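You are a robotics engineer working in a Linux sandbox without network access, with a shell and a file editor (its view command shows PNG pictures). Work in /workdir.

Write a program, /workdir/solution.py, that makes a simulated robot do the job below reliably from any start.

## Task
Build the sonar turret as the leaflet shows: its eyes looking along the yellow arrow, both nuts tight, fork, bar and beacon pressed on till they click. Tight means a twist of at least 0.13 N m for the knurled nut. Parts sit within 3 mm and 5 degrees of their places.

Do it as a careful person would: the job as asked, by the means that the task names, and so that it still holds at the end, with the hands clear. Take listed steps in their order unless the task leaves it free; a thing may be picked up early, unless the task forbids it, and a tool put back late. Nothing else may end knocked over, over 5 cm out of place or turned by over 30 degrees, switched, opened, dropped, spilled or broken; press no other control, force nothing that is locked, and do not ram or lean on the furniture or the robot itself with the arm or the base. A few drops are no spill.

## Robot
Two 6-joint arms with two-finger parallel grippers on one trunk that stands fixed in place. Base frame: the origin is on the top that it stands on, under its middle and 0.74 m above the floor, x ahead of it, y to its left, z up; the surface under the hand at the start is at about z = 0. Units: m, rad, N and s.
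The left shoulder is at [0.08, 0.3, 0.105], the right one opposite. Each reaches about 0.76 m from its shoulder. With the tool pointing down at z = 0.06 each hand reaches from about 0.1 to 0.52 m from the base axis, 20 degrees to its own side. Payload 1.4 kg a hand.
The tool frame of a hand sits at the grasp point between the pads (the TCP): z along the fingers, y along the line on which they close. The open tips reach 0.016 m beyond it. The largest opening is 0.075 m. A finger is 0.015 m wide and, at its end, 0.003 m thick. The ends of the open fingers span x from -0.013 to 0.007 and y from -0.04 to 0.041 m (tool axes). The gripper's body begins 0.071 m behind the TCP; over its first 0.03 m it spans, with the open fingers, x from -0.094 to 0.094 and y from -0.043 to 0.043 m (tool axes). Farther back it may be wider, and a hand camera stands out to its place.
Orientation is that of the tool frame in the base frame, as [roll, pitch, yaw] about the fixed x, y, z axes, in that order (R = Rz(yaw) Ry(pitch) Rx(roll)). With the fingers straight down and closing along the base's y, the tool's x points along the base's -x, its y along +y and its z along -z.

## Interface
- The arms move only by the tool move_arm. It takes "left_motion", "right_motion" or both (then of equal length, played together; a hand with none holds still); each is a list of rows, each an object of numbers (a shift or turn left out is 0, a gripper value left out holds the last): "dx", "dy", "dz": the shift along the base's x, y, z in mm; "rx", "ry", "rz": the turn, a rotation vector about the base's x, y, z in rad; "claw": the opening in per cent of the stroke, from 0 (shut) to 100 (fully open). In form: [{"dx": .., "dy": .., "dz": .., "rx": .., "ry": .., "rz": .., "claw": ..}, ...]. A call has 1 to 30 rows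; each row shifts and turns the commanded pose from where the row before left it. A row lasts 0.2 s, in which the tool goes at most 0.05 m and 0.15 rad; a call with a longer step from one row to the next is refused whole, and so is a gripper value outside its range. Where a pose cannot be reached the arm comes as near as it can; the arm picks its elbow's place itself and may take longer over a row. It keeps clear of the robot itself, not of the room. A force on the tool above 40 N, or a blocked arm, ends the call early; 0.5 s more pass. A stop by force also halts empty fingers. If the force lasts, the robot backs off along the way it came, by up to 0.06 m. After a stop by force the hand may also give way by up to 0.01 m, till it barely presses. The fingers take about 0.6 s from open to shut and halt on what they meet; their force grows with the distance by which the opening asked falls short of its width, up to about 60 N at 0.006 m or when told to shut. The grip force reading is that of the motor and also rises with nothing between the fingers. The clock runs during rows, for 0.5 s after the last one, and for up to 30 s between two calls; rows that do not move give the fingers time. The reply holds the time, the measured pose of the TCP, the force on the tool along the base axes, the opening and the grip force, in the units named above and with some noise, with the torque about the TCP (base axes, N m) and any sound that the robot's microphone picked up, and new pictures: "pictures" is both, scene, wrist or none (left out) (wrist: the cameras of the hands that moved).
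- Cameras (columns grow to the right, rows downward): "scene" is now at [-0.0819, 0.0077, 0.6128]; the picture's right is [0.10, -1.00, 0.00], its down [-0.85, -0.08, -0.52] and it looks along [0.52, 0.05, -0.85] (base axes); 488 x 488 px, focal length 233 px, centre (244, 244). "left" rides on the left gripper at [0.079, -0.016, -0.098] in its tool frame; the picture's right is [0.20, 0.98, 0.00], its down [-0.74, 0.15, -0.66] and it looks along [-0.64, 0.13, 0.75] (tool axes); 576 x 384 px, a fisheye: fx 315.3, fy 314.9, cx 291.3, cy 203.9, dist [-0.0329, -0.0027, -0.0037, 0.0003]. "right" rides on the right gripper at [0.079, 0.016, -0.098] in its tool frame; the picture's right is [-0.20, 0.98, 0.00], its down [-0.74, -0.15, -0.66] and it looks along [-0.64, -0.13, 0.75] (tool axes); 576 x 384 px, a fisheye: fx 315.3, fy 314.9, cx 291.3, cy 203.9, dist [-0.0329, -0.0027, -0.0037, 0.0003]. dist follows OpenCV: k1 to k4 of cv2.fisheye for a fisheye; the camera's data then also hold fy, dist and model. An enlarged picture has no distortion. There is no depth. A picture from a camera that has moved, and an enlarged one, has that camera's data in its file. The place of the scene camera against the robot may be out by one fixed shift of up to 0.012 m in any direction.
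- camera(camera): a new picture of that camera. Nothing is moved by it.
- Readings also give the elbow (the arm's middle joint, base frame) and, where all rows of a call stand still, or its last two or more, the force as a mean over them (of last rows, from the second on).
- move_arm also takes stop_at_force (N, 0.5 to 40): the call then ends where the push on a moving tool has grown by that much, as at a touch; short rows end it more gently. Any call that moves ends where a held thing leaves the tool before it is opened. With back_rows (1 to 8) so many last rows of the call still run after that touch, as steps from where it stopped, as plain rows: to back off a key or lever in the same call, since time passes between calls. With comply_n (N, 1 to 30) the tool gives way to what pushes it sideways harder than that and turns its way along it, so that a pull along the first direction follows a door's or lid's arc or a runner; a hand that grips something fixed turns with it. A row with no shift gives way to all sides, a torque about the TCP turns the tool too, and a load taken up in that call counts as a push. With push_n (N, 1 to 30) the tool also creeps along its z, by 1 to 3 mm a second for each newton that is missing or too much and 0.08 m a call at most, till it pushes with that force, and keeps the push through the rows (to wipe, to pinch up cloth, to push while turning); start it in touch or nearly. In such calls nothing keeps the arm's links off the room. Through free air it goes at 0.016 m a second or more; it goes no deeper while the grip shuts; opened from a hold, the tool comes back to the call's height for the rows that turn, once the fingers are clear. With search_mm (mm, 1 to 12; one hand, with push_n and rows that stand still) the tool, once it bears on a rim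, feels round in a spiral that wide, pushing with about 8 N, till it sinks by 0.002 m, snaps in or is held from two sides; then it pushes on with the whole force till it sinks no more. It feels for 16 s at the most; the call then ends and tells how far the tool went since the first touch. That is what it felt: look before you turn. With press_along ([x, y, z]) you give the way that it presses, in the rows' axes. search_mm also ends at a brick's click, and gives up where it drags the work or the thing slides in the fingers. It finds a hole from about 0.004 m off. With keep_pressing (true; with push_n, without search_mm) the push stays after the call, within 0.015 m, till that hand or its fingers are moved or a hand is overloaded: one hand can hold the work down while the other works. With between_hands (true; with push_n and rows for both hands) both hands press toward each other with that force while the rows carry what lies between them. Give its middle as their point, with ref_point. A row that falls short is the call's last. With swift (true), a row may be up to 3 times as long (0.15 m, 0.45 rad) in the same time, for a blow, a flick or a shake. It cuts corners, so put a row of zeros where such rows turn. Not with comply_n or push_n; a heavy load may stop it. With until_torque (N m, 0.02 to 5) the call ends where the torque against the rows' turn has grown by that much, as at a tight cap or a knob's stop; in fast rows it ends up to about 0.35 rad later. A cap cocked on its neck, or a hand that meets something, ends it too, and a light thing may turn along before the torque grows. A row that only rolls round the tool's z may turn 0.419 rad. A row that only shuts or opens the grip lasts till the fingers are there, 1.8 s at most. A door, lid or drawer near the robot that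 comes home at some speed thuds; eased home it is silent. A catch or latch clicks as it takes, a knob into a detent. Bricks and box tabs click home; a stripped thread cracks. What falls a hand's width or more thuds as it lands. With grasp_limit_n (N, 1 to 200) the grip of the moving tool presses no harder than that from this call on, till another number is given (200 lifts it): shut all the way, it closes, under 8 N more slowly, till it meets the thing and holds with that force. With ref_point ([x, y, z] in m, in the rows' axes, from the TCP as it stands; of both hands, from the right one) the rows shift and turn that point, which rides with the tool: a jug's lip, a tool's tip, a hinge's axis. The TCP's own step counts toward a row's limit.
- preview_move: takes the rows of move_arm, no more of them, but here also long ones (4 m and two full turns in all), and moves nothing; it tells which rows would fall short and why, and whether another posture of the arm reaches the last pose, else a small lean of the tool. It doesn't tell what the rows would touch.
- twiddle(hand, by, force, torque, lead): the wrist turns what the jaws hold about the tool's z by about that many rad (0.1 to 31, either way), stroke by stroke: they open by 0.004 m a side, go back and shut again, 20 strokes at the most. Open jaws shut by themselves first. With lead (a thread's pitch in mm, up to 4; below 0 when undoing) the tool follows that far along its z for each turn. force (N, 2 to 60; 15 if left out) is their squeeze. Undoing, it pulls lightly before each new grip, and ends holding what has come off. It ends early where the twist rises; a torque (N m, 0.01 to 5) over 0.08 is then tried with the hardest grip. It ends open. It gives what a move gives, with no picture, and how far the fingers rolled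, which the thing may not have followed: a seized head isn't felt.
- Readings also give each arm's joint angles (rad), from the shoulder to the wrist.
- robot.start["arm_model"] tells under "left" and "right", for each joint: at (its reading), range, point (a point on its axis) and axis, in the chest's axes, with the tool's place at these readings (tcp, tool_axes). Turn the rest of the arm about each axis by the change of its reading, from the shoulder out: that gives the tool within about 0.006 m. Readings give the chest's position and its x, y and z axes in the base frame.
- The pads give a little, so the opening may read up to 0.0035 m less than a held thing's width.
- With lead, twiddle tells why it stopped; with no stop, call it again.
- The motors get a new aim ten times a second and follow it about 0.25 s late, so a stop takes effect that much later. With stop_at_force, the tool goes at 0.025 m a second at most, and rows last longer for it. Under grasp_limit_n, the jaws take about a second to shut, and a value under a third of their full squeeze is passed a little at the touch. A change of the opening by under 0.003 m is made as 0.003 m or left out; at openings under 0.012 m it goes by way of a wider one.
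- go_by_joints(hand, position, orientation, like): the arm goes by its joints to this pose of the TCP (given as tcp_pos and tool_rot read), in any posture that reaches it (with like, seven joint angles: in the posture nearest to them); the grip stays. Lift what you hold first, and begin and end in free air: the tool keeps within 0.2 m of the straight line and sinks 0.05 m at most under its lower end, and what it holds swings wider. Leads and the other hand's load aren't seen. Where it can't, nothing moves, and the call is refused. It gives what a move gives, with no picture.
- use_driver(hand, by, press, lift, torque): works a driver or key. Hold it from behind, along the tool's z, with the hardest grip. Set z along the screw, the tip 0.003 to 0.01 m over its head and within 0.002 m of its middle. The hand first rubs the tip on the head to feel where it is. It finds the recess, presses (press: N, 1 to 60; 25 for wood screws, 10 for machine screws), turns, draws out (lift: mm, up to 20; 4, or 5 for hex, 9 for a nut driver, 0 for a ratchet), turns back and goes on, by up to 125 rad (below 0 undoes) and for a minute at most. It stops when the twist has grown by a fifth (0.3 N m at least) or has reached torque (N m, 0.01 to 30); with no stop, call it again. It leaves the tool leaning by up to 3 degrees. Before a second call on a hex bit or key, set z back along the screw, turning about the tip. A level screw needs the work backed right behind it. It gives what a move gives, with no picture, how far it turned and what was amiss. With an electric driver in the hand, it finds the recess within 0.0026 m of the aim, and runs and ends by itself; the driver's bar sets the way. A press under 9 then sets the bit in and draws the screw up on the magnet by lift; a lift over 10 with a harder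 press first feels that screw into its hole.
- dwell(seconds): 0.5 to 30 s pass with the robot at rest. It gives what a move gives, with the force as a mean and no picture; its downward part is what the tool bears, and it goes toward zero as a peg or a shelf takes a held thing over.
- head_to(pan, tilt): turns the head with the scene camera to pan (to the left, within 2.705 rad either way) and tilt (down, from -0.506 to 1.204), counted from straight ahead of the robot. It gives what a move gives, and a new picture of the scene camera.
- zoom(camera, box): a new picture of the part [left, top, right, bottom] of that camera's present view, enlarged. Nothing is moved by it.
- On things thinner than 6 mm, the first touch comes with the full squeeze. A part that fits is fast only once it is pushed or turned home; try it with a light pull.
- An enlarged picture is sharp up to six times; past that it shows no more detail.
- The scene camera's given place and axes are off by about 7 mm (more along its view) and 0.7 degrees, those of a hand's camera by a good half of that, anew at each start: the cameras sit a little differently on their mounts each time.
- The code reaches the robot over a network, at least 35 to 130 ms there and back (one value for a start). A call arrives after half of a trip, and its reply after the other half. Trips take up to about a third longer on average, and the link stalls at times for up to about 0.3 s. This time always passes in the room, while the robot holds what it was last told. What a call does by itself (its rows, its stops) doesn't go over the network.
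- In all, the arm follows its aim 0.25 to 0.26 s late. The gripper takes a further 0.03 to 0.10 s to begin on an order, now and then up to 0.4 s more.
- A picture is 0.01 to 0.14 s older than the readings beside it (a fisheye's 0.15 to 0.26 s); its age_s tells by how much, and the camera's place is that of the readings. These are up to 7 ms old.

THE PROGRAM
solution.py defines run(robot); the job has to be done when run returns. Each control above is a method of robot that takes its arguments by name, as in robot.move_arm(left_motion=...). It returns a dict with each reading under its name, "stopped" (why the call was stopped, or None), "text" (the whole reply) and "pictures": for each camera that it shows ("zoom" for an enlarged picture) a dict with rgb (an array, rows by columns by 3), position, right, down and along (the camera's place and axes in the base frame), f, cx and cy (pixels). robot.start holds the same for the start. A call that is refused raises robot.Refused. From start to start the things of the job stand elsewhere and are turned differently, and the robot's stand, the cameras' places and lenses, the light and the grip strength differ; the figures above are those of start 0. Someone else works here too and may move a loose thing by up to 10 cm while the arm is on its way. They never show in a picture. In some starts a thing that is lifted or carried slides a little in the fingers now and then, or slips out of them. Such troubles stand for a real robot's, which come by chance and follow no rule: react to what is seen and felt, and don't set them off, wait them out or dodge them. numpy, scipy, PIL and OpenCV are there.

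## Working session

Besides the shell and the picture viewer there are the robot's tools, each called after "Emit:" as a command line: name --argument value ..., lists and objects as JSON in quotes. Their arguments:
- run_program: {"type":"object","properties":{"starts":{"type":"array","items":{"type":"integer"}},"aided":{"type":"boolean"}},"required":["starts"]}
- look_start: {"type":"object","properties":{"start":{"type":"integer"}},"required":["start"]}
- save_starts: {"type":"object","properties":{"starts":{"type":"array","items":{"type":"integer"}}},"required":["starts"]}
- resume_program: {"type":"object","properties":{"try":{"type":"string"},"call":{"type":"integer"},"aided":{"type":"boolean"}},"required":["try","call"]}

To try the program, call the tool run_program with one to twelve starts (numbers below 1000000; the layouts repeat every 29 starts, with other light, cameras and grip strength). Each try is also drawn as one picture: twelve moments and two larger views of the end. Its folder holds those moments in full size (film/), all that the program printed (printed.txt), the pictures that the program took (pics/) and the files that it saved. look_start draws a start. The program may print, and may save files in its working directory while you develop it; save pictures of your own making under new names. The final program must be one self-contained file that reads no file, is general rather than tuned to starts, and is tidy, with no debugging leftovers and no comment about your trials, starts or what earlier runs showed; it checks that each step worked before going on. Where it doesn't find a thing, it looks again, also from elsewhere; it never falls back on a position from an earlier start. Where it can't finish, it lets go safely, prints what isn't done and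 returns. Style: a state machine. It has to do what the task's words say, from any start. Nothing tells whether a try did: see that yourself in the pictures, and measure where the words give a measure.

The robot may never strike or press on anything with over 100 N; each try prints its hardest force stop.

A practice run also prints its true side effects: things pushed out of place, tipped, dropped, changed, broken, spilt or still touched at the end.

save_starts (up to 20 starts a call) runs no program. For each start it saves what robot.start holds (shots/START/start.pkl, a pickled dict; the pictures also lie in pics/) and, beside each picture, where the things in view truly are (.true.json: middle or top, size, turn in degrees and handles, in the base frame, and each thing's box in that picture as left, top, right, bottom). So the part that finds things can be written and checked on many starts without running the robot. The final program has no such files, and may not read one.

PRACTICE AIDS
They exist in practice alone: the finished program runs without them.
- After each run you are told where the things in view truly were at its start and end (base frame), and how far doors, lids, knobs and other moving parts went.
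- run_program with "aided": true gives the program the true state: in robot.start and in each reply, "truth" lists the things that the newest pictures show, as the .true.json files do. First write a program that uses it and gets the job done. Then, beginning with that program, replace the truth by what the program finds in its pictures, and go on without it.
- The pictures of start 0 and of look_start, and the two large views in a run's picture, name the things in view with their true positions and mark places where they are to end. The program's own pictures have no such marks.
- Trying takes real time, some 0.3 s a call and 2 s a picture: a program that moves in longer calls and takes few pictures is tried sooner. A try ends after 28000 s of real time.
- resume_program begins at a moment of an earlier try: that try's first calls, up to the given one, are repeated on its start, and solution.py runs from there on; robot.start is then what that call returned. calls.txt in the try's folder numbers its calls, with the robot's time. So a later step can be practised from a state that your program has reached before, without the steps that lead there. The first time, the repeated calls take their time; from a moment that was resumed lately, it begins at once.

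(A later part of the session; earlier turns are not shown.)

```bash
cd /workdir/dev; cat p9_plan.py
```

```text
from p8_robot import *


# ---------------------------------------------------------------- free room for an arm

GAP = 6 * MM
HOVER = 35 * MM


def finger_points(zs, spacing):
    """Points of both fingers: x, y from the pad's face, z, the side, and 1 where the finger stands open."""
    points = []
    for z in zs:
        front, back, inner, outer = (np.interp(-z, -FINGER[:, 0], column) for column in FINGER.T[1:])
        for x, s in itertools.product(np.linspace(back, front, int((front - back) / spacing) + 2), SIDES):
            points += [(x, s * y, z, s, opened) for y, opened in ((inner + 1, 0), (inner, 1), (outer, 1))]
    return np.array(points) * (MM, MM, MM, 1, 1)


def housing_points():
    rack = box((-97, 10), (-45, 45), (-100, -52), 'black')
    motor = lathe(at(-44), [(34, -200), (34, -100)], 'black', sides=10)
    camera = box((72, 101), (-32, 32), (-125, -96), 'black')
    stick = box((10, 72), (-18, 18), (-125, -95), 'black')
    return np.pad(np.vstack([skin(solid, 16 * MM) for solid in (rack, motor, camera, stick)]), ((0, 0), (0, 2)))


TIPS = finger_points(np.arange(16, -15, -3), 5)
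BODY = np.vstack([finger_points((-22, -31, -40, -49), 12), housing_points()])
WRIST = np.vstack([skin(lathe(at(74), [(31, 30), (31, 86)], 'black', sides=8), 22 * MM),
                   grid((30, 50), (-22, 22), (40, 86)) * MM])
GIRTH = 0.04 * np.vstack([circle(Z, 8), 0.7 * (circle(Z, 8) - Z), -Z])


def gripper_points(T, points, width, gap):
    """The points for a stack of tool poses, with the fingers gap off a thing of the width."""
    spread = points[:, 3] * (np.reshape(width, (-1, 1)) / 2 + points[:, 4] * gap)
    return apply(T, points[:, :3]) + spread[..., None] * T[:, None, :3, 1]


def way_up(T):
    """The direction nearest to upward in which open fingers slip off a thing."""
    return unit(Z - T[..., :3, 1] * T[..., 2:3, 1])


def shortfall(value, wanted):
    return np.clip(1 - value / wanted, 0, None)


class Space:
    """Judges tool poses and paths by the room that they leave. Costs are infinite where there is none."""

    def __init__(self, terrain):
        self.terrain = terrain
        self.tight = terrain.widened(1)
        self.close = self.tight.widened(3)
        self.near = self.close.widened(4)
        self.wide = self.near.widened(6).widened(6)

    def body_room(self, arm, q, width, gap, load=()):
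        """Clearance of the arm and the gripper's body under a small and a large side margin."""
        frames = arm.skeleton(q)
        shoulder, elbow, wrist, neck = frames[1:5, :, None, :3, 3]
        body = gripper_points(frames[-1], BODY, width, gap)
        along = np.clip(((body[:, ::4] - shoulder) * (elbow - shoulder)).sum(-1) / LINKS[2, 2] ** 2, 0, 1)
        from_upper_arm = norm(body[:, ::4] - shoulder - along[..., None] * (elbow - shoulder)).min(1) - 0.05
        spine = np.concatenate([elbow + (wrist - elbow) * np.linspace(0.3, 1, 7)[:, None],
                                (wrist + neck) / 2, neck], 1)
        points = [body, apply(frames[3], WRIST), (spine[:, :, None] + GIRTH).reshape(len(q), -1, 3)]
        points = np.concatenate(points + ([apply(frames[-1], load)] if len(load) else []), 1)
        from_other_arm = norm((points - apply(arm.parent.pose, arm.base * (1, -1, 1)))[..., :2]).min(1) - 0.075
        return [np.min([side.clearances(points).min(1), from_upper_arm, from_other_arm], 0)
                for side in (self.near, self.wide)]

    def costs(self, arm, T, width, gap=GAP, headroom=HOVER):
        """Of a stack of poses at which the fingers take or leave a thing."""
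        width, costs = np.broadcast_to(width, len(T)), np.full(len(T), np.inf)
        i = np.flatnonzero((T[:, 2, 2] < -0.2) & (np.abs(T[:, 2, 1]) < 0.7))
        q = arm.posture(T[i])
        reach = np.minimum(leeway(q), leeway(arm.posture(shifted(T[i], headroom * Z))))
        i, q, reach = (a[reach > 0.04] for a in (i, q, reach))
        tips = gripper_points(T[i], TIPS, width[i], gap)
        touch = np.minimum(self.tight.clearances(tips), self.tight.clearances(
            tips + 12 * MM * way_up(T[i])[:, None])).min(1)
        i, q, reach, tips, touch = (a[touch > 0.3 * MM] for a in (i, q, reach, tips, touch))
        if len(i):
            near, wide = self.body_room(arm, q, width[i], gap)
            costs[i] = (np.where(near > 2 * MM, 0, np.inf) + 2 * shortfall(reach, 0.3) ** 2
                        + shortfall(touch, 2.5 * MM) + 1.5 * (self.close.clearances(tips).min(1) < 0)
                        + shortfall(near, 10 * MM) + 0.7 * (wide < 0)
                        + 0.4 * q[:, 4] ** 2 + 0.05 * q[:, 5] ** 2 + 0.7 * (1 + T[i, 2, 2]) + 4 * T[i, 2, 1] ** 2)
        return costs

    def hover(self, arm, T, load, least=0.0):
        """The nearest pose over T from which the hand may swing away. load is points in the tool's frame."""
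        rises = np.arange(least, 0.09, 5 * MM)
        tools = shifted(np.array([T] * len(rises)), rises[:, None] * way_up(T))
        q = arm.posture(tools)
        reached = np.logical_and.accumulate(leeway(q) > 0.02)
        if not reached.any():
            return T
        room = self.body_room(arm, q[reached], arm.width, 0, load)[0]
        return tools[np.minimum(room, 10 * MM).argmax()]

    def path(self, arm, goal, load):
        """Postures through which the arm gets to the goal."""
        def lifts(q):
            T = forward(arm.base, q)
            raised = [inverse(arm.base, shifted(T, h * Z)) for h in (0.03, 0.06, 0.1, 0.16)]
            raised += [q - a * np.eye(6)[1] for a in (0.2, 0.45, 0.8)] + [(q + PARKED) / 2]
            return [[]] + [[p] for p in raised if leeway(p) > 0.02]

        def cost(route):
            q = np.vstack([np.linspace(a, b, int(np.abs(b - a).max() / 0.05) + 2)
                           for a, b in zip([arm.q] + route, route)])
            near, wide = self.body_room(arm, q, arm.width, 0, load)
            tips = arm.skeleton(q)[-1, :, :3, 3]
            from_ends = np.minimum(norm(tips - tips[0]), norm(tips - tips[-1]))
            danger = (shortfall(near, np.minimum(0.02, min(near[0], near[-1]) / 2 + from_ends / 4).clip(MM)) * 10
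                      + shortfall(wide, 0.03).clip(0, 2) * np.minimum(from_ends / 0.05, 1))
            return 2 * danger.max() + norm(np.diff(tips, axis=0)).sum() + 0.03 * len(route), near.min(), near[[0, -1]]

        routes = [a + b + [goal] for a in lifts(arm.q) for b in lifts(goal)]
        (_, least, ends), route = min(((cost(route), route) for route in routes), key=lambda pair: pair[0][0])
        if least < min(0, *ends) - 2 * MM:
            raise Trouble(f'no free way for the {arm.side} arm')
        return route


# ---------------------------------------------------------------- ways to hold the parts

PITCH_STEP = 7.5 * DEG
LEANS = np.arange(-2, 3)
LEAN_COSTS = 0.35 * LEANS ** 2
REGRIP_COST, HELPER_COST = 4.0, 3.0


class Grips:
    """A table of tool poses in a part's frame, with a column for each pitch about the closing line.
    Holds are (closing line, point between the pads, width, how far the tips may pass that point, cost).
    Stands are the ways up on which the part may be set down."""

    def __init__(self, name, holds, stands, force):
        self.kind, self.holds, self.stands, self.force = KINDS[name], holds, unit(stands), force

    def table(self):
        poses, widths, costs = [], [], []
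        for axis, point, width, depths, cost in self.holds:
            for depth, y in itertools.product(depths, (axis, -axis)):
                z = Y if axis is Z else -Z
                start = pose(np.array([np.cross(y, z), y, z]).T, point * MM)
                poses.append([start @ turn(k * PITCH_STEP * Y) @ shift(at(-1.1, 0, depth - 16) * MM)
                              for k in range(48)])
                widths.append([width * MM] * 48)
                costs.append([cost + 0.15 * (depths[0] - depth)] * 48)
        poses, widths, costs = np.array(poses), np.array(widths), np.array(costs)
        for row in range(len(poses)):
            bite = self.bite(poses[row], widths[row, 0])
            costs[row] += np.where(bite > 1.8 * MM, 3 * shortfall(bite, 4.5 * MM), np.inf)
        points = gripper_points(poses.reshape(-1, 4, 4), BODY, widths, GAP)
        for solid in self.kind.shape.solids:
            near = np.argwhere(norm(points - solid.centre) < solid.radius)
            inside = (points[tuple(near.T)] @ solid.planes[:, :3].T + solid.planes[:, 3]).max(1) < 0
            costs.flat[near[inside, 0]] = np.inf
        return poses, widths, costs

    def bite(self, tools, width):
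        """How far the part's faces reach in between the pads; nothing where a wider piece is in the way."""
        x, y, z = np.moveaxis((self.kind.shape.skin - tools[:, None, :3, 3]) @ tools[:, :3, :3] / MM, -1, 0)
        inside = np.min([FINGER[0, 0] - z, FINGER[0, 1] - x, x - np.interp(-z, -FINGER[:, 0], FINGER[:, 2])], 0)
        free = np.where(np.abs(y) > width / MM / 2 + 0.8, inside, -9).max(1) < -1.5
        return MM * free * np.min([np.where(s * y > width / MM / 2 - 0.7, inside, -1).max(1) for s in SIDES], 0)

    def variants(self, T):
        """All poses in which the part looks and works the same as at T."""
        if not self.kind.is_round:
            return T @ np.array(self.kind.alike)
        level = np.arctan2(T[2, 1], T[2, 0]) if abs(T[2, 2]) < 0.9 else 0.0
        return T @ np.array([turn((level + spin) * Z) for spin in np.arange(0, 360, 15) * DEG])

    def rate(self, space, arm, T, gap=GAP):
        """For each grip its cost with the part at T, and the tool's pose."""
        poses, widths, costs = self.table
        tools = self.variants(T)[:, None, None] @ poses
        usable = np.broadcast_to(np.isfinite(costs), tools.shape[:3])
        rated = np.full(usable.shape, np.inf)
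        rated[usable] = space.costs(arm, tools[usable], np.broadcast_to(widths, usable.shape)[usable], gap)
        return rated.min(0), np.take_along_axis(tools, rated.argmin(0)[None, ..., None, None], 0)[0]

    def placings(self, terrain, spots):
        """Poses in which the part may be set down at the spots."""
        shape, found = self.kind.shape, []
        for up, spot in itertools.product(self.stands, spots):
            yaws = 1 if self.kind.is_round and abs(up[2]) > 0.9 else 12
            for yaw in np.arange(yaws) * 30 * DEG:
                R = rot(yaw * Z) @ rot(swing(up, Z))
                found.append(terrain.rest(shape, pose(R, spot - R @ shape.centre)))
        return found


GRIPS = {grips.kind.name: grips for grips in (
    Grips('foot', [(Y, at(0, 0, 25), 27.2, (11, 8), 0)], [Z], 45),
    Grips('servo', [(Y, at(0, 0, 29), 20, (7, 5), 0), (Y, at(0, 0, 17), 20, (7, 4), 0),
                    (X, at(0, 0, 27.5), 54, (6, 4, 2), 0.3), (X, at(0, 0, 14), 40, (6, 3), 0.3),
                    (Z, at(-8, 0, 18.3), 36.6, (6, 3), 0.5)], [Z, Y, -Y], 35),
    Grips('plate', [(Y, at(0, 0, 2), 35.6, (5, 3, 1), 0)], [Z], 35),
    Grips('nut', [(Y, at(0, 0, 8), 19.5, (6, 4, 2), 0)], [Z, Y], 30),
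    Grips('fork', [(X, at(0, 0, 24), 57.8, (6, 4, 2, 0), 0), (Y, at(0, 0, 11.8), 15.8, (4, 2), 0.5),
                   (Z, at(0, 0, 6.9), 13.8, (4, 2), 1)], [(0, 1, -0.07)], 35),
    Grips('sensor', [(X, at(0, 0, 21), 46, (4, 2, 0, -1), 0), (X, at(0, -7.5, 13), 38.9, (3, 1), 0),
                     (Z, at(0, 0, 13.5), 27, (4, 2), 0)], [Y, -Y, (0, 0.39, 0.92)], 40),
    Grips('bar', [(Y, at(0, 0, 6), 16, (4, 2), 0), (X, at(0, 0, 4), 62, (2, 0), 0.5),
                  (Z, at(0, 0, 8), 16, (5, 2), 0.5)], [Z, Y], 35),
    Grips('beacon', [(Y, at(0, 0, 16), 17.5, (6, 4, 2), 0)], [(0, 1, -0.05)], 35))}


def free_spots(terrain, radius, arms, count):
    """Level places with room for a thing of the radius, handy for the arms and some way apart."""
    coarse = terrain.widened(2).heights[::4, ::4]
    rough = cv2.morphologyEx(coarse, cv2.MORPH_GRADIENT, np.ones((3, 3))) > MM
    level = ~rough & (coarse < BOARD_TOP + MM) & terrain.usable[::4, ::4]
    room = 4 * MM * cv2.distanceTransform(level.astype(np.uint8), cv2.DIST_L2, 5)
    cells = np.argwhere(room > radius)
    points = np.c_[cells * 4 * MM + terrain.CORNER, coarse[tuple(cells.T)]]
    merits = np.minimum(room[tuple(cells.T)] - radius, 0.05)
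    for arm in arms:
        merits -= 8 * (norm(points[:, :2] - apply(arm.parent.pose, arm.base)[:2]) - 0.28) ** 2
    spots = []
    while len(spots) < count and np.isfinite(merits).any():
        spots.append(points[merits.argmax()])
        merits[norm(points - spots[-1]) < 0.07] = -np.inf
    return spots


class Plan:
    """The cheapest chain of picks that brings a part into a grip in which it can be put where it belongs.
    finish holds, for each arm, the cost of ending in each grip."""

    def __init__(self, grips, space, finish, T, shunned=()):
        self.grips, self.space, self.finish, self.onward, self.stops = grips, space, finish, dict(finish), []
        self.first = {arm: grips.rate(space, arm, T) for arm in finish}
        for arm, failed in shunned:
            costs, tools = self.first[arm]
            costs += 3 * ((tools[..., :3, :3] * failed[:3, :3]).sum((-1, -2)) > 1 + 2 * np.cos(20 * DEG))
        for arm in finish:
            self.first[arm][0][:] += 0 if np.isfinite(finish[arm]).any() else HELPER_COST
        if self.best()[0] > REGRIP_COST + 1:
            self.add_stops()

    def best(self):
        """The cost of the whole chain, and the arm, grip and tool pose of its first pick."""
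        options = []
        for arm, (costs, tools) in self.first.items():
            total = costs + self.grips.table[2] + self.onward[arm]
            grip = np.unravel_index(total.argmin(), total.shape)
            options.append((total[grip], arm, grip, tools[grip]))
        return min(options, key=lambda option: option[0])

    def add_stops(self):
        """Allows for setting the part down and taking it anew, up to three times."""
        finish = self.finish
        takers = [arm for arm in finish if np.isfinite(finish[arm]).any()]
        nearest = min(finish, key=lambda arm: self.first[arm][0].min())
        arms = [arm for arm in finish if arm in takers or arm is nearest]
        spots = free_spots(self.space.terrain, self.grips.kind.shape.radius + 0.012, arms, 3)
        poses = self.grips.placings(self.space.terrain, spots)
        if not poses:
            return
        rated = {arm: np.array([self.grips.rate(self.space, arm, T)[0] for T in poses]) for arm in arms}
        for _ in range(3):
            rest = REGRIP_COST + np.min([(rated[arm] + self.grips.table[2] + self.onward[arm]).min((1, 2))
                                         for arm in arms], 0)
            for arm in arms:
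                setting = (rated[arm] + rest[:, None, None]).min(0)
                self.onward[arm] = np.min([finish[arm]] + [np.roll(setting, lean, 1) + cost
                                                           for lean, cost in zip(LEANS, LEAN_COSTS)], 0)
        self.stops = [(cost, T) for cost, T in zip(rest, poses) if np.isfinite(cost)]

    def set_down(self, arm, held, width):
        """For a part whose pose in the tool's frame is held: the cost of going on by way of a stop,
        the tool's pose there, and the pose in which the part will come to rest."""
        options = [(np.inf, None, None)]
        shape = self.grips.kind.shape
        for rest, T in self.stops:
            tools = self.grips.variants(T) @ inv(held)
            tools = tools[np.abs(tools[:, 2, 1]) < 0.2]
            middle, ground = apply(T, shape.centre), apply(T, shape.vertices)[:, 2].min()
            for lean, cost in zip(LEANS, LEAN_COSTS) if len(tools) else ():
                leaning = np.array([turn(lean * PITCH_STEP * tool[:3, 1], middle) @ tool for tool in tools])
                leaning[:, 2, 3] += ground - apply(leaning @ held, shape.vertices)[..., 2].min(1)
                costs = self.space.costs(arm, leaning, width, GAP / 2)
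                options.append((rest + cost + costs.min(), leaning[costs.argmin()], tools[costs.argmin()] @ held))
        return min(options, key=lambda option: option[0])
```

```bash
cd /workdir/dev; cat pa_bench.py
```

```text
from p9_plan import *


# ---------------------------------------------------------------- the workplace, and looking at it

NAMES = ('foot', 'servo', 'plate', 'nut', 'nut', 'fork', 'sensor', 'bar', 'beacon')
DOWN = np.diag([-1.0, 1, -1])
FOUND, CLEAR = 0.5, 0.66

# Round the board, as outlines and heights: the walls, the spools, the sloping leaflet and the heaped shirt.
KEEP_OUT = [(grid(xs, ys, (0,)), height) for xs, ys, height in (
    ((-0.9, 0.9), (0.32, 0.6), 1.0), ((-0.9, -0.585), (-0.45, 0.6), 1.0), ((0.63, 0.9), (-0.45, 0.6), 1.0),
    ((0.54, 0.65), (-0.45, 0.32), 0.15),
    *(((-0.212, 0.212), (0.135 + h / 2, 0.33), h + 0.01) for h in np.arange(0, 0.27, 0.01)))]
KEEP_OUT += [(at(-0.5, -0.015) + radius * circle(Z, 16), height) for radius, height in ((0.16, 0.07), (0.125, 0.135))]
WORK_AREA = (-0.36, 0.36), (-0.27, 0.17)


class Bench:
    def __init__(self, robot):
        self.link, self.belief = Link(robot), Belief()
        self.room = Frame(self.belief, None, np.eye(4), spreads(0, 0))
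        self.stand = Frame(self.belief, self.room, np.eye(4), spreads((15, 15, 1), (0.2, 0.2, 0.8)))
        self.left, self.right = self.arms = [Arm(self.belief, self.stand, self.link, side) for side in BASES]
        self.parts = [Part(self.belief, name) for name in NAMES]
        self.foot = self.parts[0]
        self.board = self.ground = self.overlook = None
        self.boxes = []

    def bodies(self, without=()):
        """What may hide a part."""
        bodies = [(part.shape, part.pose) for part in self.parts if part.known and part not in without]
        return bodies + [(shape, shift(-1.5 * MM * Z) @ self.board) for shape in (BOARD, HOLDERS, RISERS)]

    def terrain(self, without=()):
        terrain = self.ground.copy()
        for base in BASES.values():
            terrain.block(apply(self.stand.pose, base + grid((-0.04, 0.04), (-0.102, 0.102), (0,))), 0.008)
            terrain.block(apply(self.stand.pose, base + 0.052 * circle(Z, 12)), 0.17)
        terrain.block(apply(self.stand.pose, 0.06 * circle(Z, 12)), 0.04)
        terrain.block(apply(self.stand.pose, 0.032 * circle(Z, 12)), 1.0)
        for part in self.parts:
            if part.known and part.parent not in self.arms and part not in without:
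                terrain.stamp(part.shape, part.pose)
        return terrain

    def space(self, without=()):
        return Space(self.terrain(without))

    # -------- with the scene camera

    def aim_head(self):
        """Turns the head to the board and finds it. The board's level defines the room."""
        board = outline_board(View(self.link.robot.start['pictures']['scene']))[0]
        for pan in (0.0, 0.5, -0.5) if board is None else (np.arctan2(board[1, 3], board[0, 3] + 0.13), 0.0):
            view = View(self.link('head_to', pan=float(pan), tilt=1.0)['pictures']['scene'])
            board, scale = outline_board(view)
            if board is None or not 0.85 < scale < 1.15:
                continue
            self.boxes = tile_boxes(view, apply(board, grid(*WORK_AREA, (0,))))
            view = self.overview()
            board, share = level_on_board(view)
            if share > 0.4:
                area = Terrain()
                area.block(apply(board, grid(*WORK_AREA, (0,))), 1)
                self.board, self.overlook, self.ground = board, view.T, Terrain(usable=area.heights > 0)
                for shape in (BOARD, HOLDERS, RISERS):
                    self.ground.stamp(shape, board)
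                for outline, height in KEEP_OUT:
                    self.ground.block(apply(board, outline), height)
                return view
        raise Trouble('the parts board is not to be seen')

    def overview(self):
        tiles = [self.link('zoom', camera='scene', box=box)['pictures']['zoom'] for box in self.boxes]
        return View(stitch(tiles), self.overlook)

    def may_lie_at(self, point):
        x, y, _ = apply(inv(self.board), point)
        return abs(x) < 0.42 and -0.4 < y < (0.15 if abs(x) < 0.24 else 0.3)

    def find(self, view, parts, doubt, hidden=(), ground=None):
        """Looks in a view for parts that are lost or may have moved. Gives those that it finds."""
        known = [(part.shape, part.pose) for part in self.parts if part.known and part not in parts]
        known += [(HOLDERS, self.board), *hidden]
        found = []
        for name, T, _ in detect(view, [part.name for part in parts], ground or self.ground, known, self.may_lie_at):
            middle = apply(T, SHAPES[name].centre)
            part = min((part for part in parts if part.name == name and part not in found),
                       key=lambda part: norm(part.middle - middle) if part.known else 0.02)
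            if not part.known or norm(part.middle - middle) > 8 * MM:
                part.put(self.room, T, doubt)
            found.append(part)
        return found

    def survey(self, view):
        """Brings the places of the foot and of all loose parts up to date."""
        foot = self.foot
        if not foot.known or colour_agreement(foot.kind, view, foot.pose, self.bodies([foot])) < 0.45:
            self.find(view, [foot], spreads(1.5, 3))
        self.find(view, [part for part in self.parts[1:] if part.parent in (None, self.room)], spreads(2, 4))
        if lost := [part for part in self.parts[1:] if not part.parent]:
            self.find(view, lost, spreads(4, 10), ground=self.terrain())

    # -------- with a hand's camera

    def match(self, arm, view, thing, extra=0.0, starts=None):
        """Fits a part or the fingers to a hand's view, near where they are believed to be."""
        view.T = arm.camera.pose
        others = self.bodies([thing]) + ([] if thing is arm.fingers else [(arm.fingers.shape, arm.pose)])
        doubt = self.belief.doubt(arm.camera, thing) + extra
        per_mm = view.f * MM / norm(thing.middle - view.T[:3, 3])
        reach = min(3 * np.sqrt(np.linalg.eigvalsh(doubt[:3, :3])[-1]) + MM, 0.05)
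        blur = np.sqrt(np.linalg.eigvalsh(doubt[3:, 3:])[-1]) * thing.shape.radius
        first = int(np.clip(per_mm * (0.6 + blur / MM), 4, 14))
        reaches = [r for r in (first, 9, 6) if r <= first] + [4, 3, 2]
        fits = [Fit(thing.pose, 0.0, None, None)]
        for start in [thing.pose] if starts is None else starts:
            for _, T in slide(view, thing.shape, [start], others, reach / MM * per_mm, max(1, round(per_mm / 2))):
                fits.append(fit(thing.shape, T, view, others, reaches, 4 * doubt + spreads(0.3, 0.5), start))
        return max(fits, key=lambda result: result.share)

    def accept(self, arm, thing, result):
        """Takes a fit into the belief. If it is far from what was believed, the thing has moved."""
        depth = (thing.middle - arm.camera.middle) * (0.002 + 0.15 * MM / thing.shape.radius)
        noise = result.noise + spreads(0.1, 0.25) + block_diag(np.outer(depth, depth), np.zeros((3, 3)))
        if thing is not arm.fingers and thing.kind.is_round:
            noise[3:, 3:] += np.outer(result.pose[:3, 2], result.pose[:3, 2])
        pivot = shift(thing.pivot)
        if thing is not arm.fingers:
            thing.loosen(spreads(0.1, 0.15))
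        error = difference(result.pose @ pivot, thing.pose @ pivot) + result.rest
        surprise = error @ np.linalg.solve(self.belief.doubt(arm.camera, thing) + noise, error)
        if surprise > 12 and thing is not arm.fingers:
            thing.loosen(np.outer(error, error) * surprise / 12 + (spreads(5, 5) if surprise > 40 else spreads(0.5, 0.5)))
        self.belief.measure(arm.camera, thing, result.pose, noise, result.rest)

    def sight(self, arm, view, thing, extra=0.0):
        result = self.match(arm, view, thing, extra)
        if result.share > FOUND:
            self.accept(arm, thing, result)
        return result.share > FOUND

    def picture(self, arm, things, margin=6 * MM):
        margin += 2 * max(np.sqrt(np.diag(self.belief.doubt(arm.camera, thing))[:3].max()) for thing in things)
        return arm.camera.view(np.vstack([apply(thing.pose, thing.shape.vertices) for thing in things]), margin)

    def look(self, arm, things):
        """One picture of the things; tells for each whether it is where it is believed to be."""
        view = self.picture(arm, things)
        return [self.sight(arm, view, thing) for thing in things]

    def identify(self, arm, part):
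        """Looks at a loose part, which may lie otherwise than believed. Tells whether it was found."""
        for widely in (False, True):
            if widely:
                part.parent = None
                if not self.look_round(arm, [part], part.middle):
                    return False
            view = self.picture(arm, [part], 10 * MM)
            result = self.match(arm, view, part, spreads(1.5, 4), [part.pose @ twin for twin in part.kind.twins])
            if result.share > (FOUND if widely else CLEAR):
                if part.kind.turn_from(result.pose, part.pose) > 15 * DEG:
                    part.put(self.room, result.pose, spreads(4, 10))
                self.accept(arm, part, result)
                return True
        part.parent = None
        return False

    def look_round(self, arm, parts, point):
        """Looks for lost parts in a wide picture round a point. Gives those that it finds."""
        view, fingers = arm.camera.view(point[None], 0.2), [(arm.fingers.shape, arm.pose)]
        return (self.find(view, parts, spreads((5, 5, 2), 8), fingers)
                or self.find(view, parts, spreads(5, 10), fingers, self.terrain()))

    def look_in_hand(self, arm, part):
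        """Finds how a part sits in the fingers, where it may have slid or swung."""
        if self.look(arm, [part])[0]:
            return True
        view = self.picture(arm, [part], 15 * MM)
        for angles in (range(-90, 91, 15), range(-8, 9, 4)):
            starts = [turn(angle * DEG * arm.pose[:3, 1], apply(arm.pose, 0.01 * Z)) @ part.pose for angle in angles]
            result = self.match(arm, view, part, spreads(3, 6), starts)
            if result.share > FOUND:
                part.put(arm, result.pose, spreads(2, 5))
        if result.share > CLEAR:
            self.accept(arm, part, result)
        return result.share > CLEAR

    def vantages(self, arm, space, point, distance):
        """Costs and postures from which a hand's camera has the point in view."""
        attitudes = [rot(yaw * Z) @ rot(pitch * Y) @ DOWN
                     for yaw, pitch in grid(range(0, 360, 30), (15, 0, -20, -40)) * DEG]
        tools = np.array([pose(R, point - R[:, 2] * distance) for R in attitudes])
        costs = space.costs(arm, shifted(tools, -0.015 * Z), STROKE, 0.015)
        return costs[np.isfinite(costs)], arm.posture(tools[np.isfinite(costs)])

    def load(self, arm, sweep=False):
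        """Points of the fingertips and of what they hold, in the tool's frame."""
        held = [apply(part.local, part.shape.skin[::7]) for part in self.parts if part.parent is arm]
        widths = [arm.width] if held or not sweep else np.linspace(0, STROKE, 6)
        return np.vstack([*gripper_points(np.array([np.eye(4)] * len(widths)), TIPS[::5], widths, 0), *held])

    def rise(self, arm, space, least=0.0):
        """Goes up till it is clear of what is near."""
        arm.glide(space.hover(arm, arm.pose, self.load(arm, True), least), 3 * MM, 0.012, 1)

    def travel(self, arm, space, goal):
        self.rise(arm, space)
        arm.follow(space.path(arm, goal, self.load(arm)))
        for part in self.parts:
            if part.parent is arm:
                part.loosen(spreads(0.7, 1))

    def approach(self, arm, space, T, least=HOVER, opening=None):
        """Goes to a free place over a pose."""
        if opening is not None:
            self.rise(arm, space, 0.0)
            arm.open(opening)
        self.travel(arm, space, arm.posture(space.hover(arm, T, self.load(arm), least)))

    def park(self, arm):
        if np.abs(arm.q - PARKED).max() > 0.2:
            self.travel(arm, self.space(), PARKED)

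    def calibrate(self, arm, marks):
        """Finds where a hand's camera sits, from its fingers, and how the arm errs, from views of parts."""
        space, visited = self.space(), []
        for distance, width in ((0.13, STROKE), (0.1, 0.035), (0.1, 0.06), (0.09, None)):
            costs, postures = self.vantages(arm, space, marks[0].middle, distance)
            if not len(costs):
                continue
            novelty = np.min([norm((postures - q) * (1, 1, 1, 2, 1, 1)) for q in visited] or [0], 0)
            self.travel(arm, space, postures[(costs - np.minimum(novelty, 1.5)).argmin()])
            if width:
                arm.open(width)
                tips = arm.fingers.shape.vertices[arm.fingers.shape.vertices[:, 2] > -0.01]
                self.sight(arm, arm.camera.view(apply(arm.pose, tips), 0.01), arm.fingers)
            else:
                arm.move([{}])
            if any(self.look(arm, marks)):
                visited.append(arm.q)
        return len(visited) > 1


def tile_boxes(view, corners):
    """Boxes for enlarged pictures that together cover an area of the scene camera's view."""
    outline = cv2.convexHull(view.project(corners).astype(np.float32))
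    side = view.size[0] * view.f / 1050
    low, high = np.maximum(outline.min((0, 1)), 0), np.minimum(outline.max((0, 1)), view.size)
    counts = np.minimum(np.ceil((high - low) / (side - 2)), (view.size - 2) // (side - 2)).astype(int)
    first = np.clip((low + high - counts * (side - 2)) / 2, 0, view.size - counts * (side - 2) - 2)
    boxes = []
    for corner in first + grid(*map(range, counts)) * (side - 2):
        square = cv2.convexHull((corner + side * grid((0, 1), (0, 1))).astype(np.float32))
        if cv2.intersectConvexConvex(outline, square)[0] > 30:
            boxes.append([*corner.tolist(), *(corner + side).tolist()])
    return boxes
```

```bash
cd /workdir/dev; cat pb_hands.py
```

```text
from pa_bench import *


# ---------------------------------------------------------------- the joints of the turret

Push = collections.namedtuple('Push', 'spot opening yaws')

# Ways to feel for an opening: amplitudes along x and y (mm) and about z (degrees), their periods (rows)
# and phases (turns), and the heights over the entry at which the search begins and ends (mm).
Sweep = collections.namedtuple('Sweep', 'amplitudes periods phases heights force')
CIRCLING = Sweep((5, 5, 0), (6, 6, 9), (0.25, 0, 0), (2, -4), 2)
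WEAVING = Sweep((3, 5, 1), (13, 5, 8), (0, 0, 0), (0.5, -3.5), 1)
AIMS = ((0, 0), (0.8, 0), (-0.8, 0), (0, 0.8), (0, -0.8), (0.4, 0))


class Joint:
    """Where a part belongs: at the seat, in the frame of its base. Coming from above, it meets the base at
    the height entry and is let go at the height release. Marks are the parts by which the seat is seen."""

    def __init__(self, title, part, base, seat, entry, release, marks, fastening=None, push=None, sweep=CIRCLING):
        self.title, self.part, self.base, self.marks, self.grips = title, part, base, marks, GRIPS[part.name]
        self.home = self.seat = shift(seat * MM)
        self.entry, self.release = entry * MM, release * MM
        self.fastening, self.push, self.sweep = fastening, push, sweep
        self.done, self.mishaps, self.shunned = False, 0, []

    @property
    def up(self):
        return self.base.pose[:3, 2]

    def place(self, height=0.0):
        return self.base.pose @ shift(height * Z) @ self.seat

    def tool(self, height, x=0.0, y=0.0, yaw=0.0):
        """The pose of the hand that holds the part over its seat, off by x, y (mm) and yaw (degrees)."""
        off = shift(at(x, y) * MM + height * Z) @ self.seat @ turn(yaw * DEG * Z)
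        return self.base.pose @ off @ inv(self.part.local)

    def offset(self):
        """How far the part is from its seat, in the base's axes."""
        T = inv(self.base.pose) @ self.part.pose
        if self.part.kind.is_round:
            return np.r_[T[:3, 3] - self.seat[:3, 3], swing(Z, T[:3, 2])]
        return min((difference(T, seat) for seat in self.grips.variants(self.seat)), key=lambda e: norm(e[3:]))

    def within(self, height):
        """Whether the part stands straight over its seat, lower than the height."""
        e = self.offset()
        return e[2] < height and norm(e[:2]) < 3 * MM and norm(e[3:]) < 6 * DEG


def leaflet(foot, servo, plate, first_nut, second_nut, fork, sensor, bar, beacon):
    """The joints in the order in which they are made."""
    along, across, any_way = (90, 270), (0, 180), range(0, 360, 30)
    nuts = [Joint(title, nut, foot, at(POCKET_X + s * STUD_SPAN, 0, 45), 11.2, 4.7, [foot, plate], 'screw')
            for title, nut, s in (('the first nut', first_nut, 1), ('the second nut', second_nut, -1))]
    return [Joint('the servo', servo, foot, at(POCKET_X, 0, 12.3), 19.7, 1, [foot],
                  push=Push(at(-7, 0, 36.6), 2, any_way)),
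            Joint('the plate', plate, foot, at(POCKET_X, 0, 41), 15.2, 1, [servo, foot],
                  push=Push(at(0, 0, 4), 26, across)),
            *nuts,
            Joint('the fork', fork, foot, at(0, 0, 51.5), 6.9, 1, [foot, servo], 'snap',
                  Push(at(0, 0, 13.8), 10, along)),
            Joint('the sensor', sensor, fork, at(0, 0, 13.8), 28, 17, [servo, fork],
                  push=Push(at(0, 0, 27), 14, along), sweep=WEAVING),
            Joint('the bar', bar, fork, at(0, 0, 41.8), 5.6, 1, [sensor, fork], 'snap',
                  Push(at(0, 0, 8), 26, along)),
            Joint('the beacon', beacon, bar, at(0, 0, 10.4), 5.6, 1, [fork, bar], 'snap',
                  Push(at(0, 0, 30.8), 2, any_way))]


# ---------------------------------------------------------------- what the hands do

NUT_GRIP, NUT_WIDTH, NUT_HEIGHT = 50, 19.5 * MM, 22 * MM
SNUG, TIGHT = 0.14, 0.22
PROOF = (-0.3, 0.0, 0.12, 0.24, 0.36, 0.48)


class Hands(Bench):
    def take(self, arm, part, tool, width):
        """From over a part, takes it with the tool at the pose, and lifts it."""
        hold, up = inv(part.pose) @ tool, way_up(tool)
        arm.glide(shifted(tool, up * 0.012), 2 * MM, 0.02, 2)
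        if not self.look(arm, [part])[0]:
            raise Trouble(f'the {part.name} is no longer seen between the fingers')
        arm.glide(shifted(part.pose @ hold, up * 0.006), 1.5 * MM, 8 * MM, 1)
        if arm.glide(part.pose @ hold, 1 * MM, 8 * MM, 2) > 5 * MM:
            raise Trouble(f'the fingers do not get round the {part.name}')
        arm.shut(GRIPS[part.name].force, width)
        axes = np.kron(np.eye(2), arm.pose[:3, :3])
        part.attach(arm)
        part.loosen(axes @ spreads((0.7, 2, 0.7), (3, 3, 3)) @ axes.T)
        self.belief.measure(arm, part, arm.pose @ inv(hold), axes @ spreads((5, 0.4, 5), (1.5, 10, 1.5)) @ axes.T)
        self.rise(arm, self.space(), 0.02)

    def let_go(self, arm, part, base, T, doubt):
        """Eases off, opens and rises; the part is then believed to be at T."""
        arm.press(arm.pose)
        part.put(base, T, doubt)
        arm.open(arm.width + 8 * MM)
        self.rise(arm, self.space(), 0.02)

    def set_down(self, arm, part, tool, resting):
        self.approach(arm, self.space(), tool, 0.02)
        arm.glide(shifted(tool, 7 * MM * Z), 2 * MM, 0.012, 1)
        arm.press(shifted(tool, -3 * MM * Z))
        self.let_go(arm, part, self.room, resting, spreads((4, 4, 1), (3, 3, 8)))

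    def put_away(self, arm, part):
        """Lays a part down on a free spot as it hangs, and gives it up for lost."""
        space = self.space()
        low = apply(arm.pose, self.load(arm))[:, 2].min()
        spots = free_spots(space.terrain, part.shape.radius + 0.012, [arm], 4)
        tools = np.array([turn(yaw * Z, spot) @ shifted(arm.pose, spot + 4 * MM * Z - (*part.middle[:2], low))
                          for spot in spots for yaw in np.arange(-3, 4) * 30 * DEG]).reshape(-1, 4, 4)
        costs = space.costs(arm, tools, arm.width, GAP / 2) if len(tools) else [np.inf]
        if np.isinf(min(costs)):
            raise Trouble(f'there is no place to lay the {part.name} down')
        self.set_down(arm, part, tools[np.argmin(costs)], tools[np.argmin(costs)] @ part.local)

    def inspect(self, arm, joint):
        """Looks at a part and its seat. Tells whether the part was seen."""
        view = self.picture(arm, [joint.part, joint.marks[-1]], 3 * MM)
        if not any([self.sight(arm, view, mark) for mark in joint.marks]):
            if not self.sight(arm, self.picture(arm, [self.foot], 0.02), self.foot, spreads(8, 6)):
                self.foot.parent = None
                raise Trouble('the foot is not where it was')
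        return self.sight(arm, view, joint.part)

    def wiggle(self, arm, joint, sweep, heights, aim=(0, 0), size=1.0, rows=27):
        """Sinks the held part from one height to another while it sways about the aim."""
        count = np.arange(rows)[:, None]
        fade = np.minimum(1, np.minimum((count + 1) / 2, (rows - 1 - count) / 3))
        sways = size * fade * sweep.amplitudes * np.sin(2 * np.pi * (count / sweep.periods + sweep.phases))
        poses = [joint.tool(height, *(sway + (*aim, 0))) for height, sway in zip(np.linspace(*heights, rows), sways)]
        arm.trace(poses, -sweep.force * np.linspace(0, 1, rows)[:, None] ** 2 * joint.up, joint.part.pose[:3, 3])

    def offer(self, arm, joint):
        """Feels the held part into its opening, and lowers it to where it is let go."""
        for aim in AIMS:
            arm.glide(joint.tool(joint.entry + 9 * MM), 2 * MM, 8 * MM, 1)
            if not self.inspect(arm, joint):
                raise Trouble(f'{joint.title} is not seen in the fingers')
            arm.glide(joint.tool(joint.entry + 4 * MM, *aim), 0.7 * MM, 8 * MM, 2)
            self.wiggle(arm, joint, joint.sweep, joint.entry + np.array(joint.sweep.heights) * MM, aim)
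            self.inspect(arm, joint)
            if joint.within(joint.entry - 2.5 * MM):
                for size in (0.3, 0.7):
                    if not joint.within(joint.release + 1.5 * MM):
                        self.wiggle(arm, joint, joint.sweep, (joint.offset()[2], joint.release), size=size, rows=12)
                if joint.within(joint.release + 3 * MM):
                    return
            arm.press(joint.tool(joint.entry + 9 * MM))
            arm.command = arm.read_pose
        raise Trouble(f'{joint.title} does not go in')

    def push(self, arm, joint, forces):
        """Presses a part toward its seat with the fingertips, harder and harder until it snaps.
        The wrist stands right over the spot, where it does not give way."""
        part, (spot, opening, yaws), space = joint.part, joint.push, self.space()
        tools = []
        for yaw, pitch in grid(yaws, range(-20, 21, 5)) * DEG:
            corner = FINGER[0, 1 if pitch > 0 else 2] if pitch and not part.kind.is_round else FINGER[0, 1:3].mean()
            R = rot(yaw * Z) @ DOWN @ rot(-pitch * Y)
            tools.append(pose(R, (spot - R @ at(corner, 0, FINGER[0, 0])) * MM))
        poses = part.pose @ np.array(tools)
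        costs = space.costs(arm, shifted(poses, 4 * MM * joint.up), opening * MM, 0, 0.015)
        for i in np.flatnonzero(np.isfinite(costs)):
            J = jacobian(arm.skeleton(arm.posture(poses[i])), apply(part.pose, spot * MM))
            costs[i] += 40 * norm(joint.up @ J[:3, 3:])
        if np.isinf(costs.min()):
            raise Trouble(f'{joint.title} cannot be pressed on')
        tool, snaps = tools[costs.argmin()], self.link.snaps
        self.approach(arm, space, part.pose @ tool, 0.015, opening * MM)
        if not self.inspect(arm, joint):
            raise Trouble(f'{joint.title} is not seen on its seat')
        target = part.pose @ tool
        arm.glide(shifted(target, 4 * MM * joint.up), 1 * MM, 0.01)
        try:
            for force in forces:
                arm.press(target, -force * joint.up, apply(part.pose, spot * MM), 5 * MM)
                if self.link.snaps > snaps:
                    break
                if norm(difference(arm.pose, target)[:3]) > 9 * MM:
                    raise Trouble(f'the fingers slid off {joint.title}')
        finally:
            arm.press(shifted(target, 3 * MM * joint.up), pace=0.01)
        self.rise(arm, space, 0.02)
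        return self.link.snaps > snaps

    def screw(self, arm, joint):
        """Turns a nut down stroke by stroke until it withstands the twist. Gives the twist (N m).
        Once it feels snug, a short stroke about the wrist's middle, where the twist reads best, proves it."""
        upright = joint.base.pose @ shift(joint.home[:3, 3] + NUT_HEIGHT * Z) @ pose(DOWN)
        spin, space = -arm.posture(upright)[5], self.space([joint.part])

        def tools(*angles, lift=0.0):
            axis = joint.base.pose @ shift(joint.home[:3, 3] + (NUT_HEIGHT + lift) * Z) @ pose(DOWN)
            return np.array([axis @ turn((spin + angle) * Z) @ shift(-1.1 * MM * X) for angle in angles])

        def twist(start, end, **options):
            poses = tools(*np.linspace(start, end, int(abs(end - start) / 0.13) + 2)[1:])
            reply = arm.trace(poses, [-2 * joint.up] * len(poses), joint.part.middle, **options)
            return reply[arm.side + '_ft_torque'] @ joint.up

        def runs_free():
            try:
                if twist(first, 0.0, until_torque=TIGHT) > SNUG:
                    return False
                twist(0.0, last, until_torque=TIGHT)
            except Trouble:
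                return False
            return True

        angles = np.arange(-18, 19) / 10
        blocked = angles[np.isinf(space.costs(arm, tools(*angles, lift=4 * MM), NUT_WIDTH, 4 * MM, 0.015))]
        first = max(blocked[blocked <= 0], default=-1.9) + 0.1
        last = min(blocked[blocked >= 0], default=1.9) - 0.1
        if first > PROOF[0] or last < PROOF[-1]:
            raise Trouble(f'there is no room to turn {joint.title}')
        self.approach(arm, self.space(), tools(first)[0], 0.015, NUT_WIDTH + 9 * MM)
        snug = False
        for _ in range(int(80 / (last - first))):
            if not self.inspect(arm, joint):
                raise Trouble(f'{joint.title} is not seen on its stud')
            arm.glide(tools(PROOF[0] if snug else first)[0], 1.2 * MM, 8 * MM, 2)
            arm.shut(NUT_GRIP, NUT_WIDTH)
            twists = [twist(start, end) for start, end in zip(PROOF, PROOF[1:])] if snug else [0.0]
            snug = not snug and not runs_free()
            arm.press(arm.pose)
            arm.open(NUT_WIDTH + 9 * MM)
            joint.part.loosen(spreads((0, 0, 0.7), 0))
            if max(twists) > TIGHT and np.median(twists) > SNUG:
                self.rise(arm, self.space(), 0.02)
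                return max(twists)
            now, start = -difference(arm.pose, tools(0)[0])[3:] @ joint.up, PROOF[0] if snug else first
            way_back = tools(*np.linspace(now, start, int(abs(now - start) / 0.14) + 2), lift=4 * MM)
            arm.trace(way_back, np.zeros((len(way_back), 3)), ORIGIN)
            arm.command = arm.read_pose
        raise Trouble(f'{joint.title} does not get tight')
```

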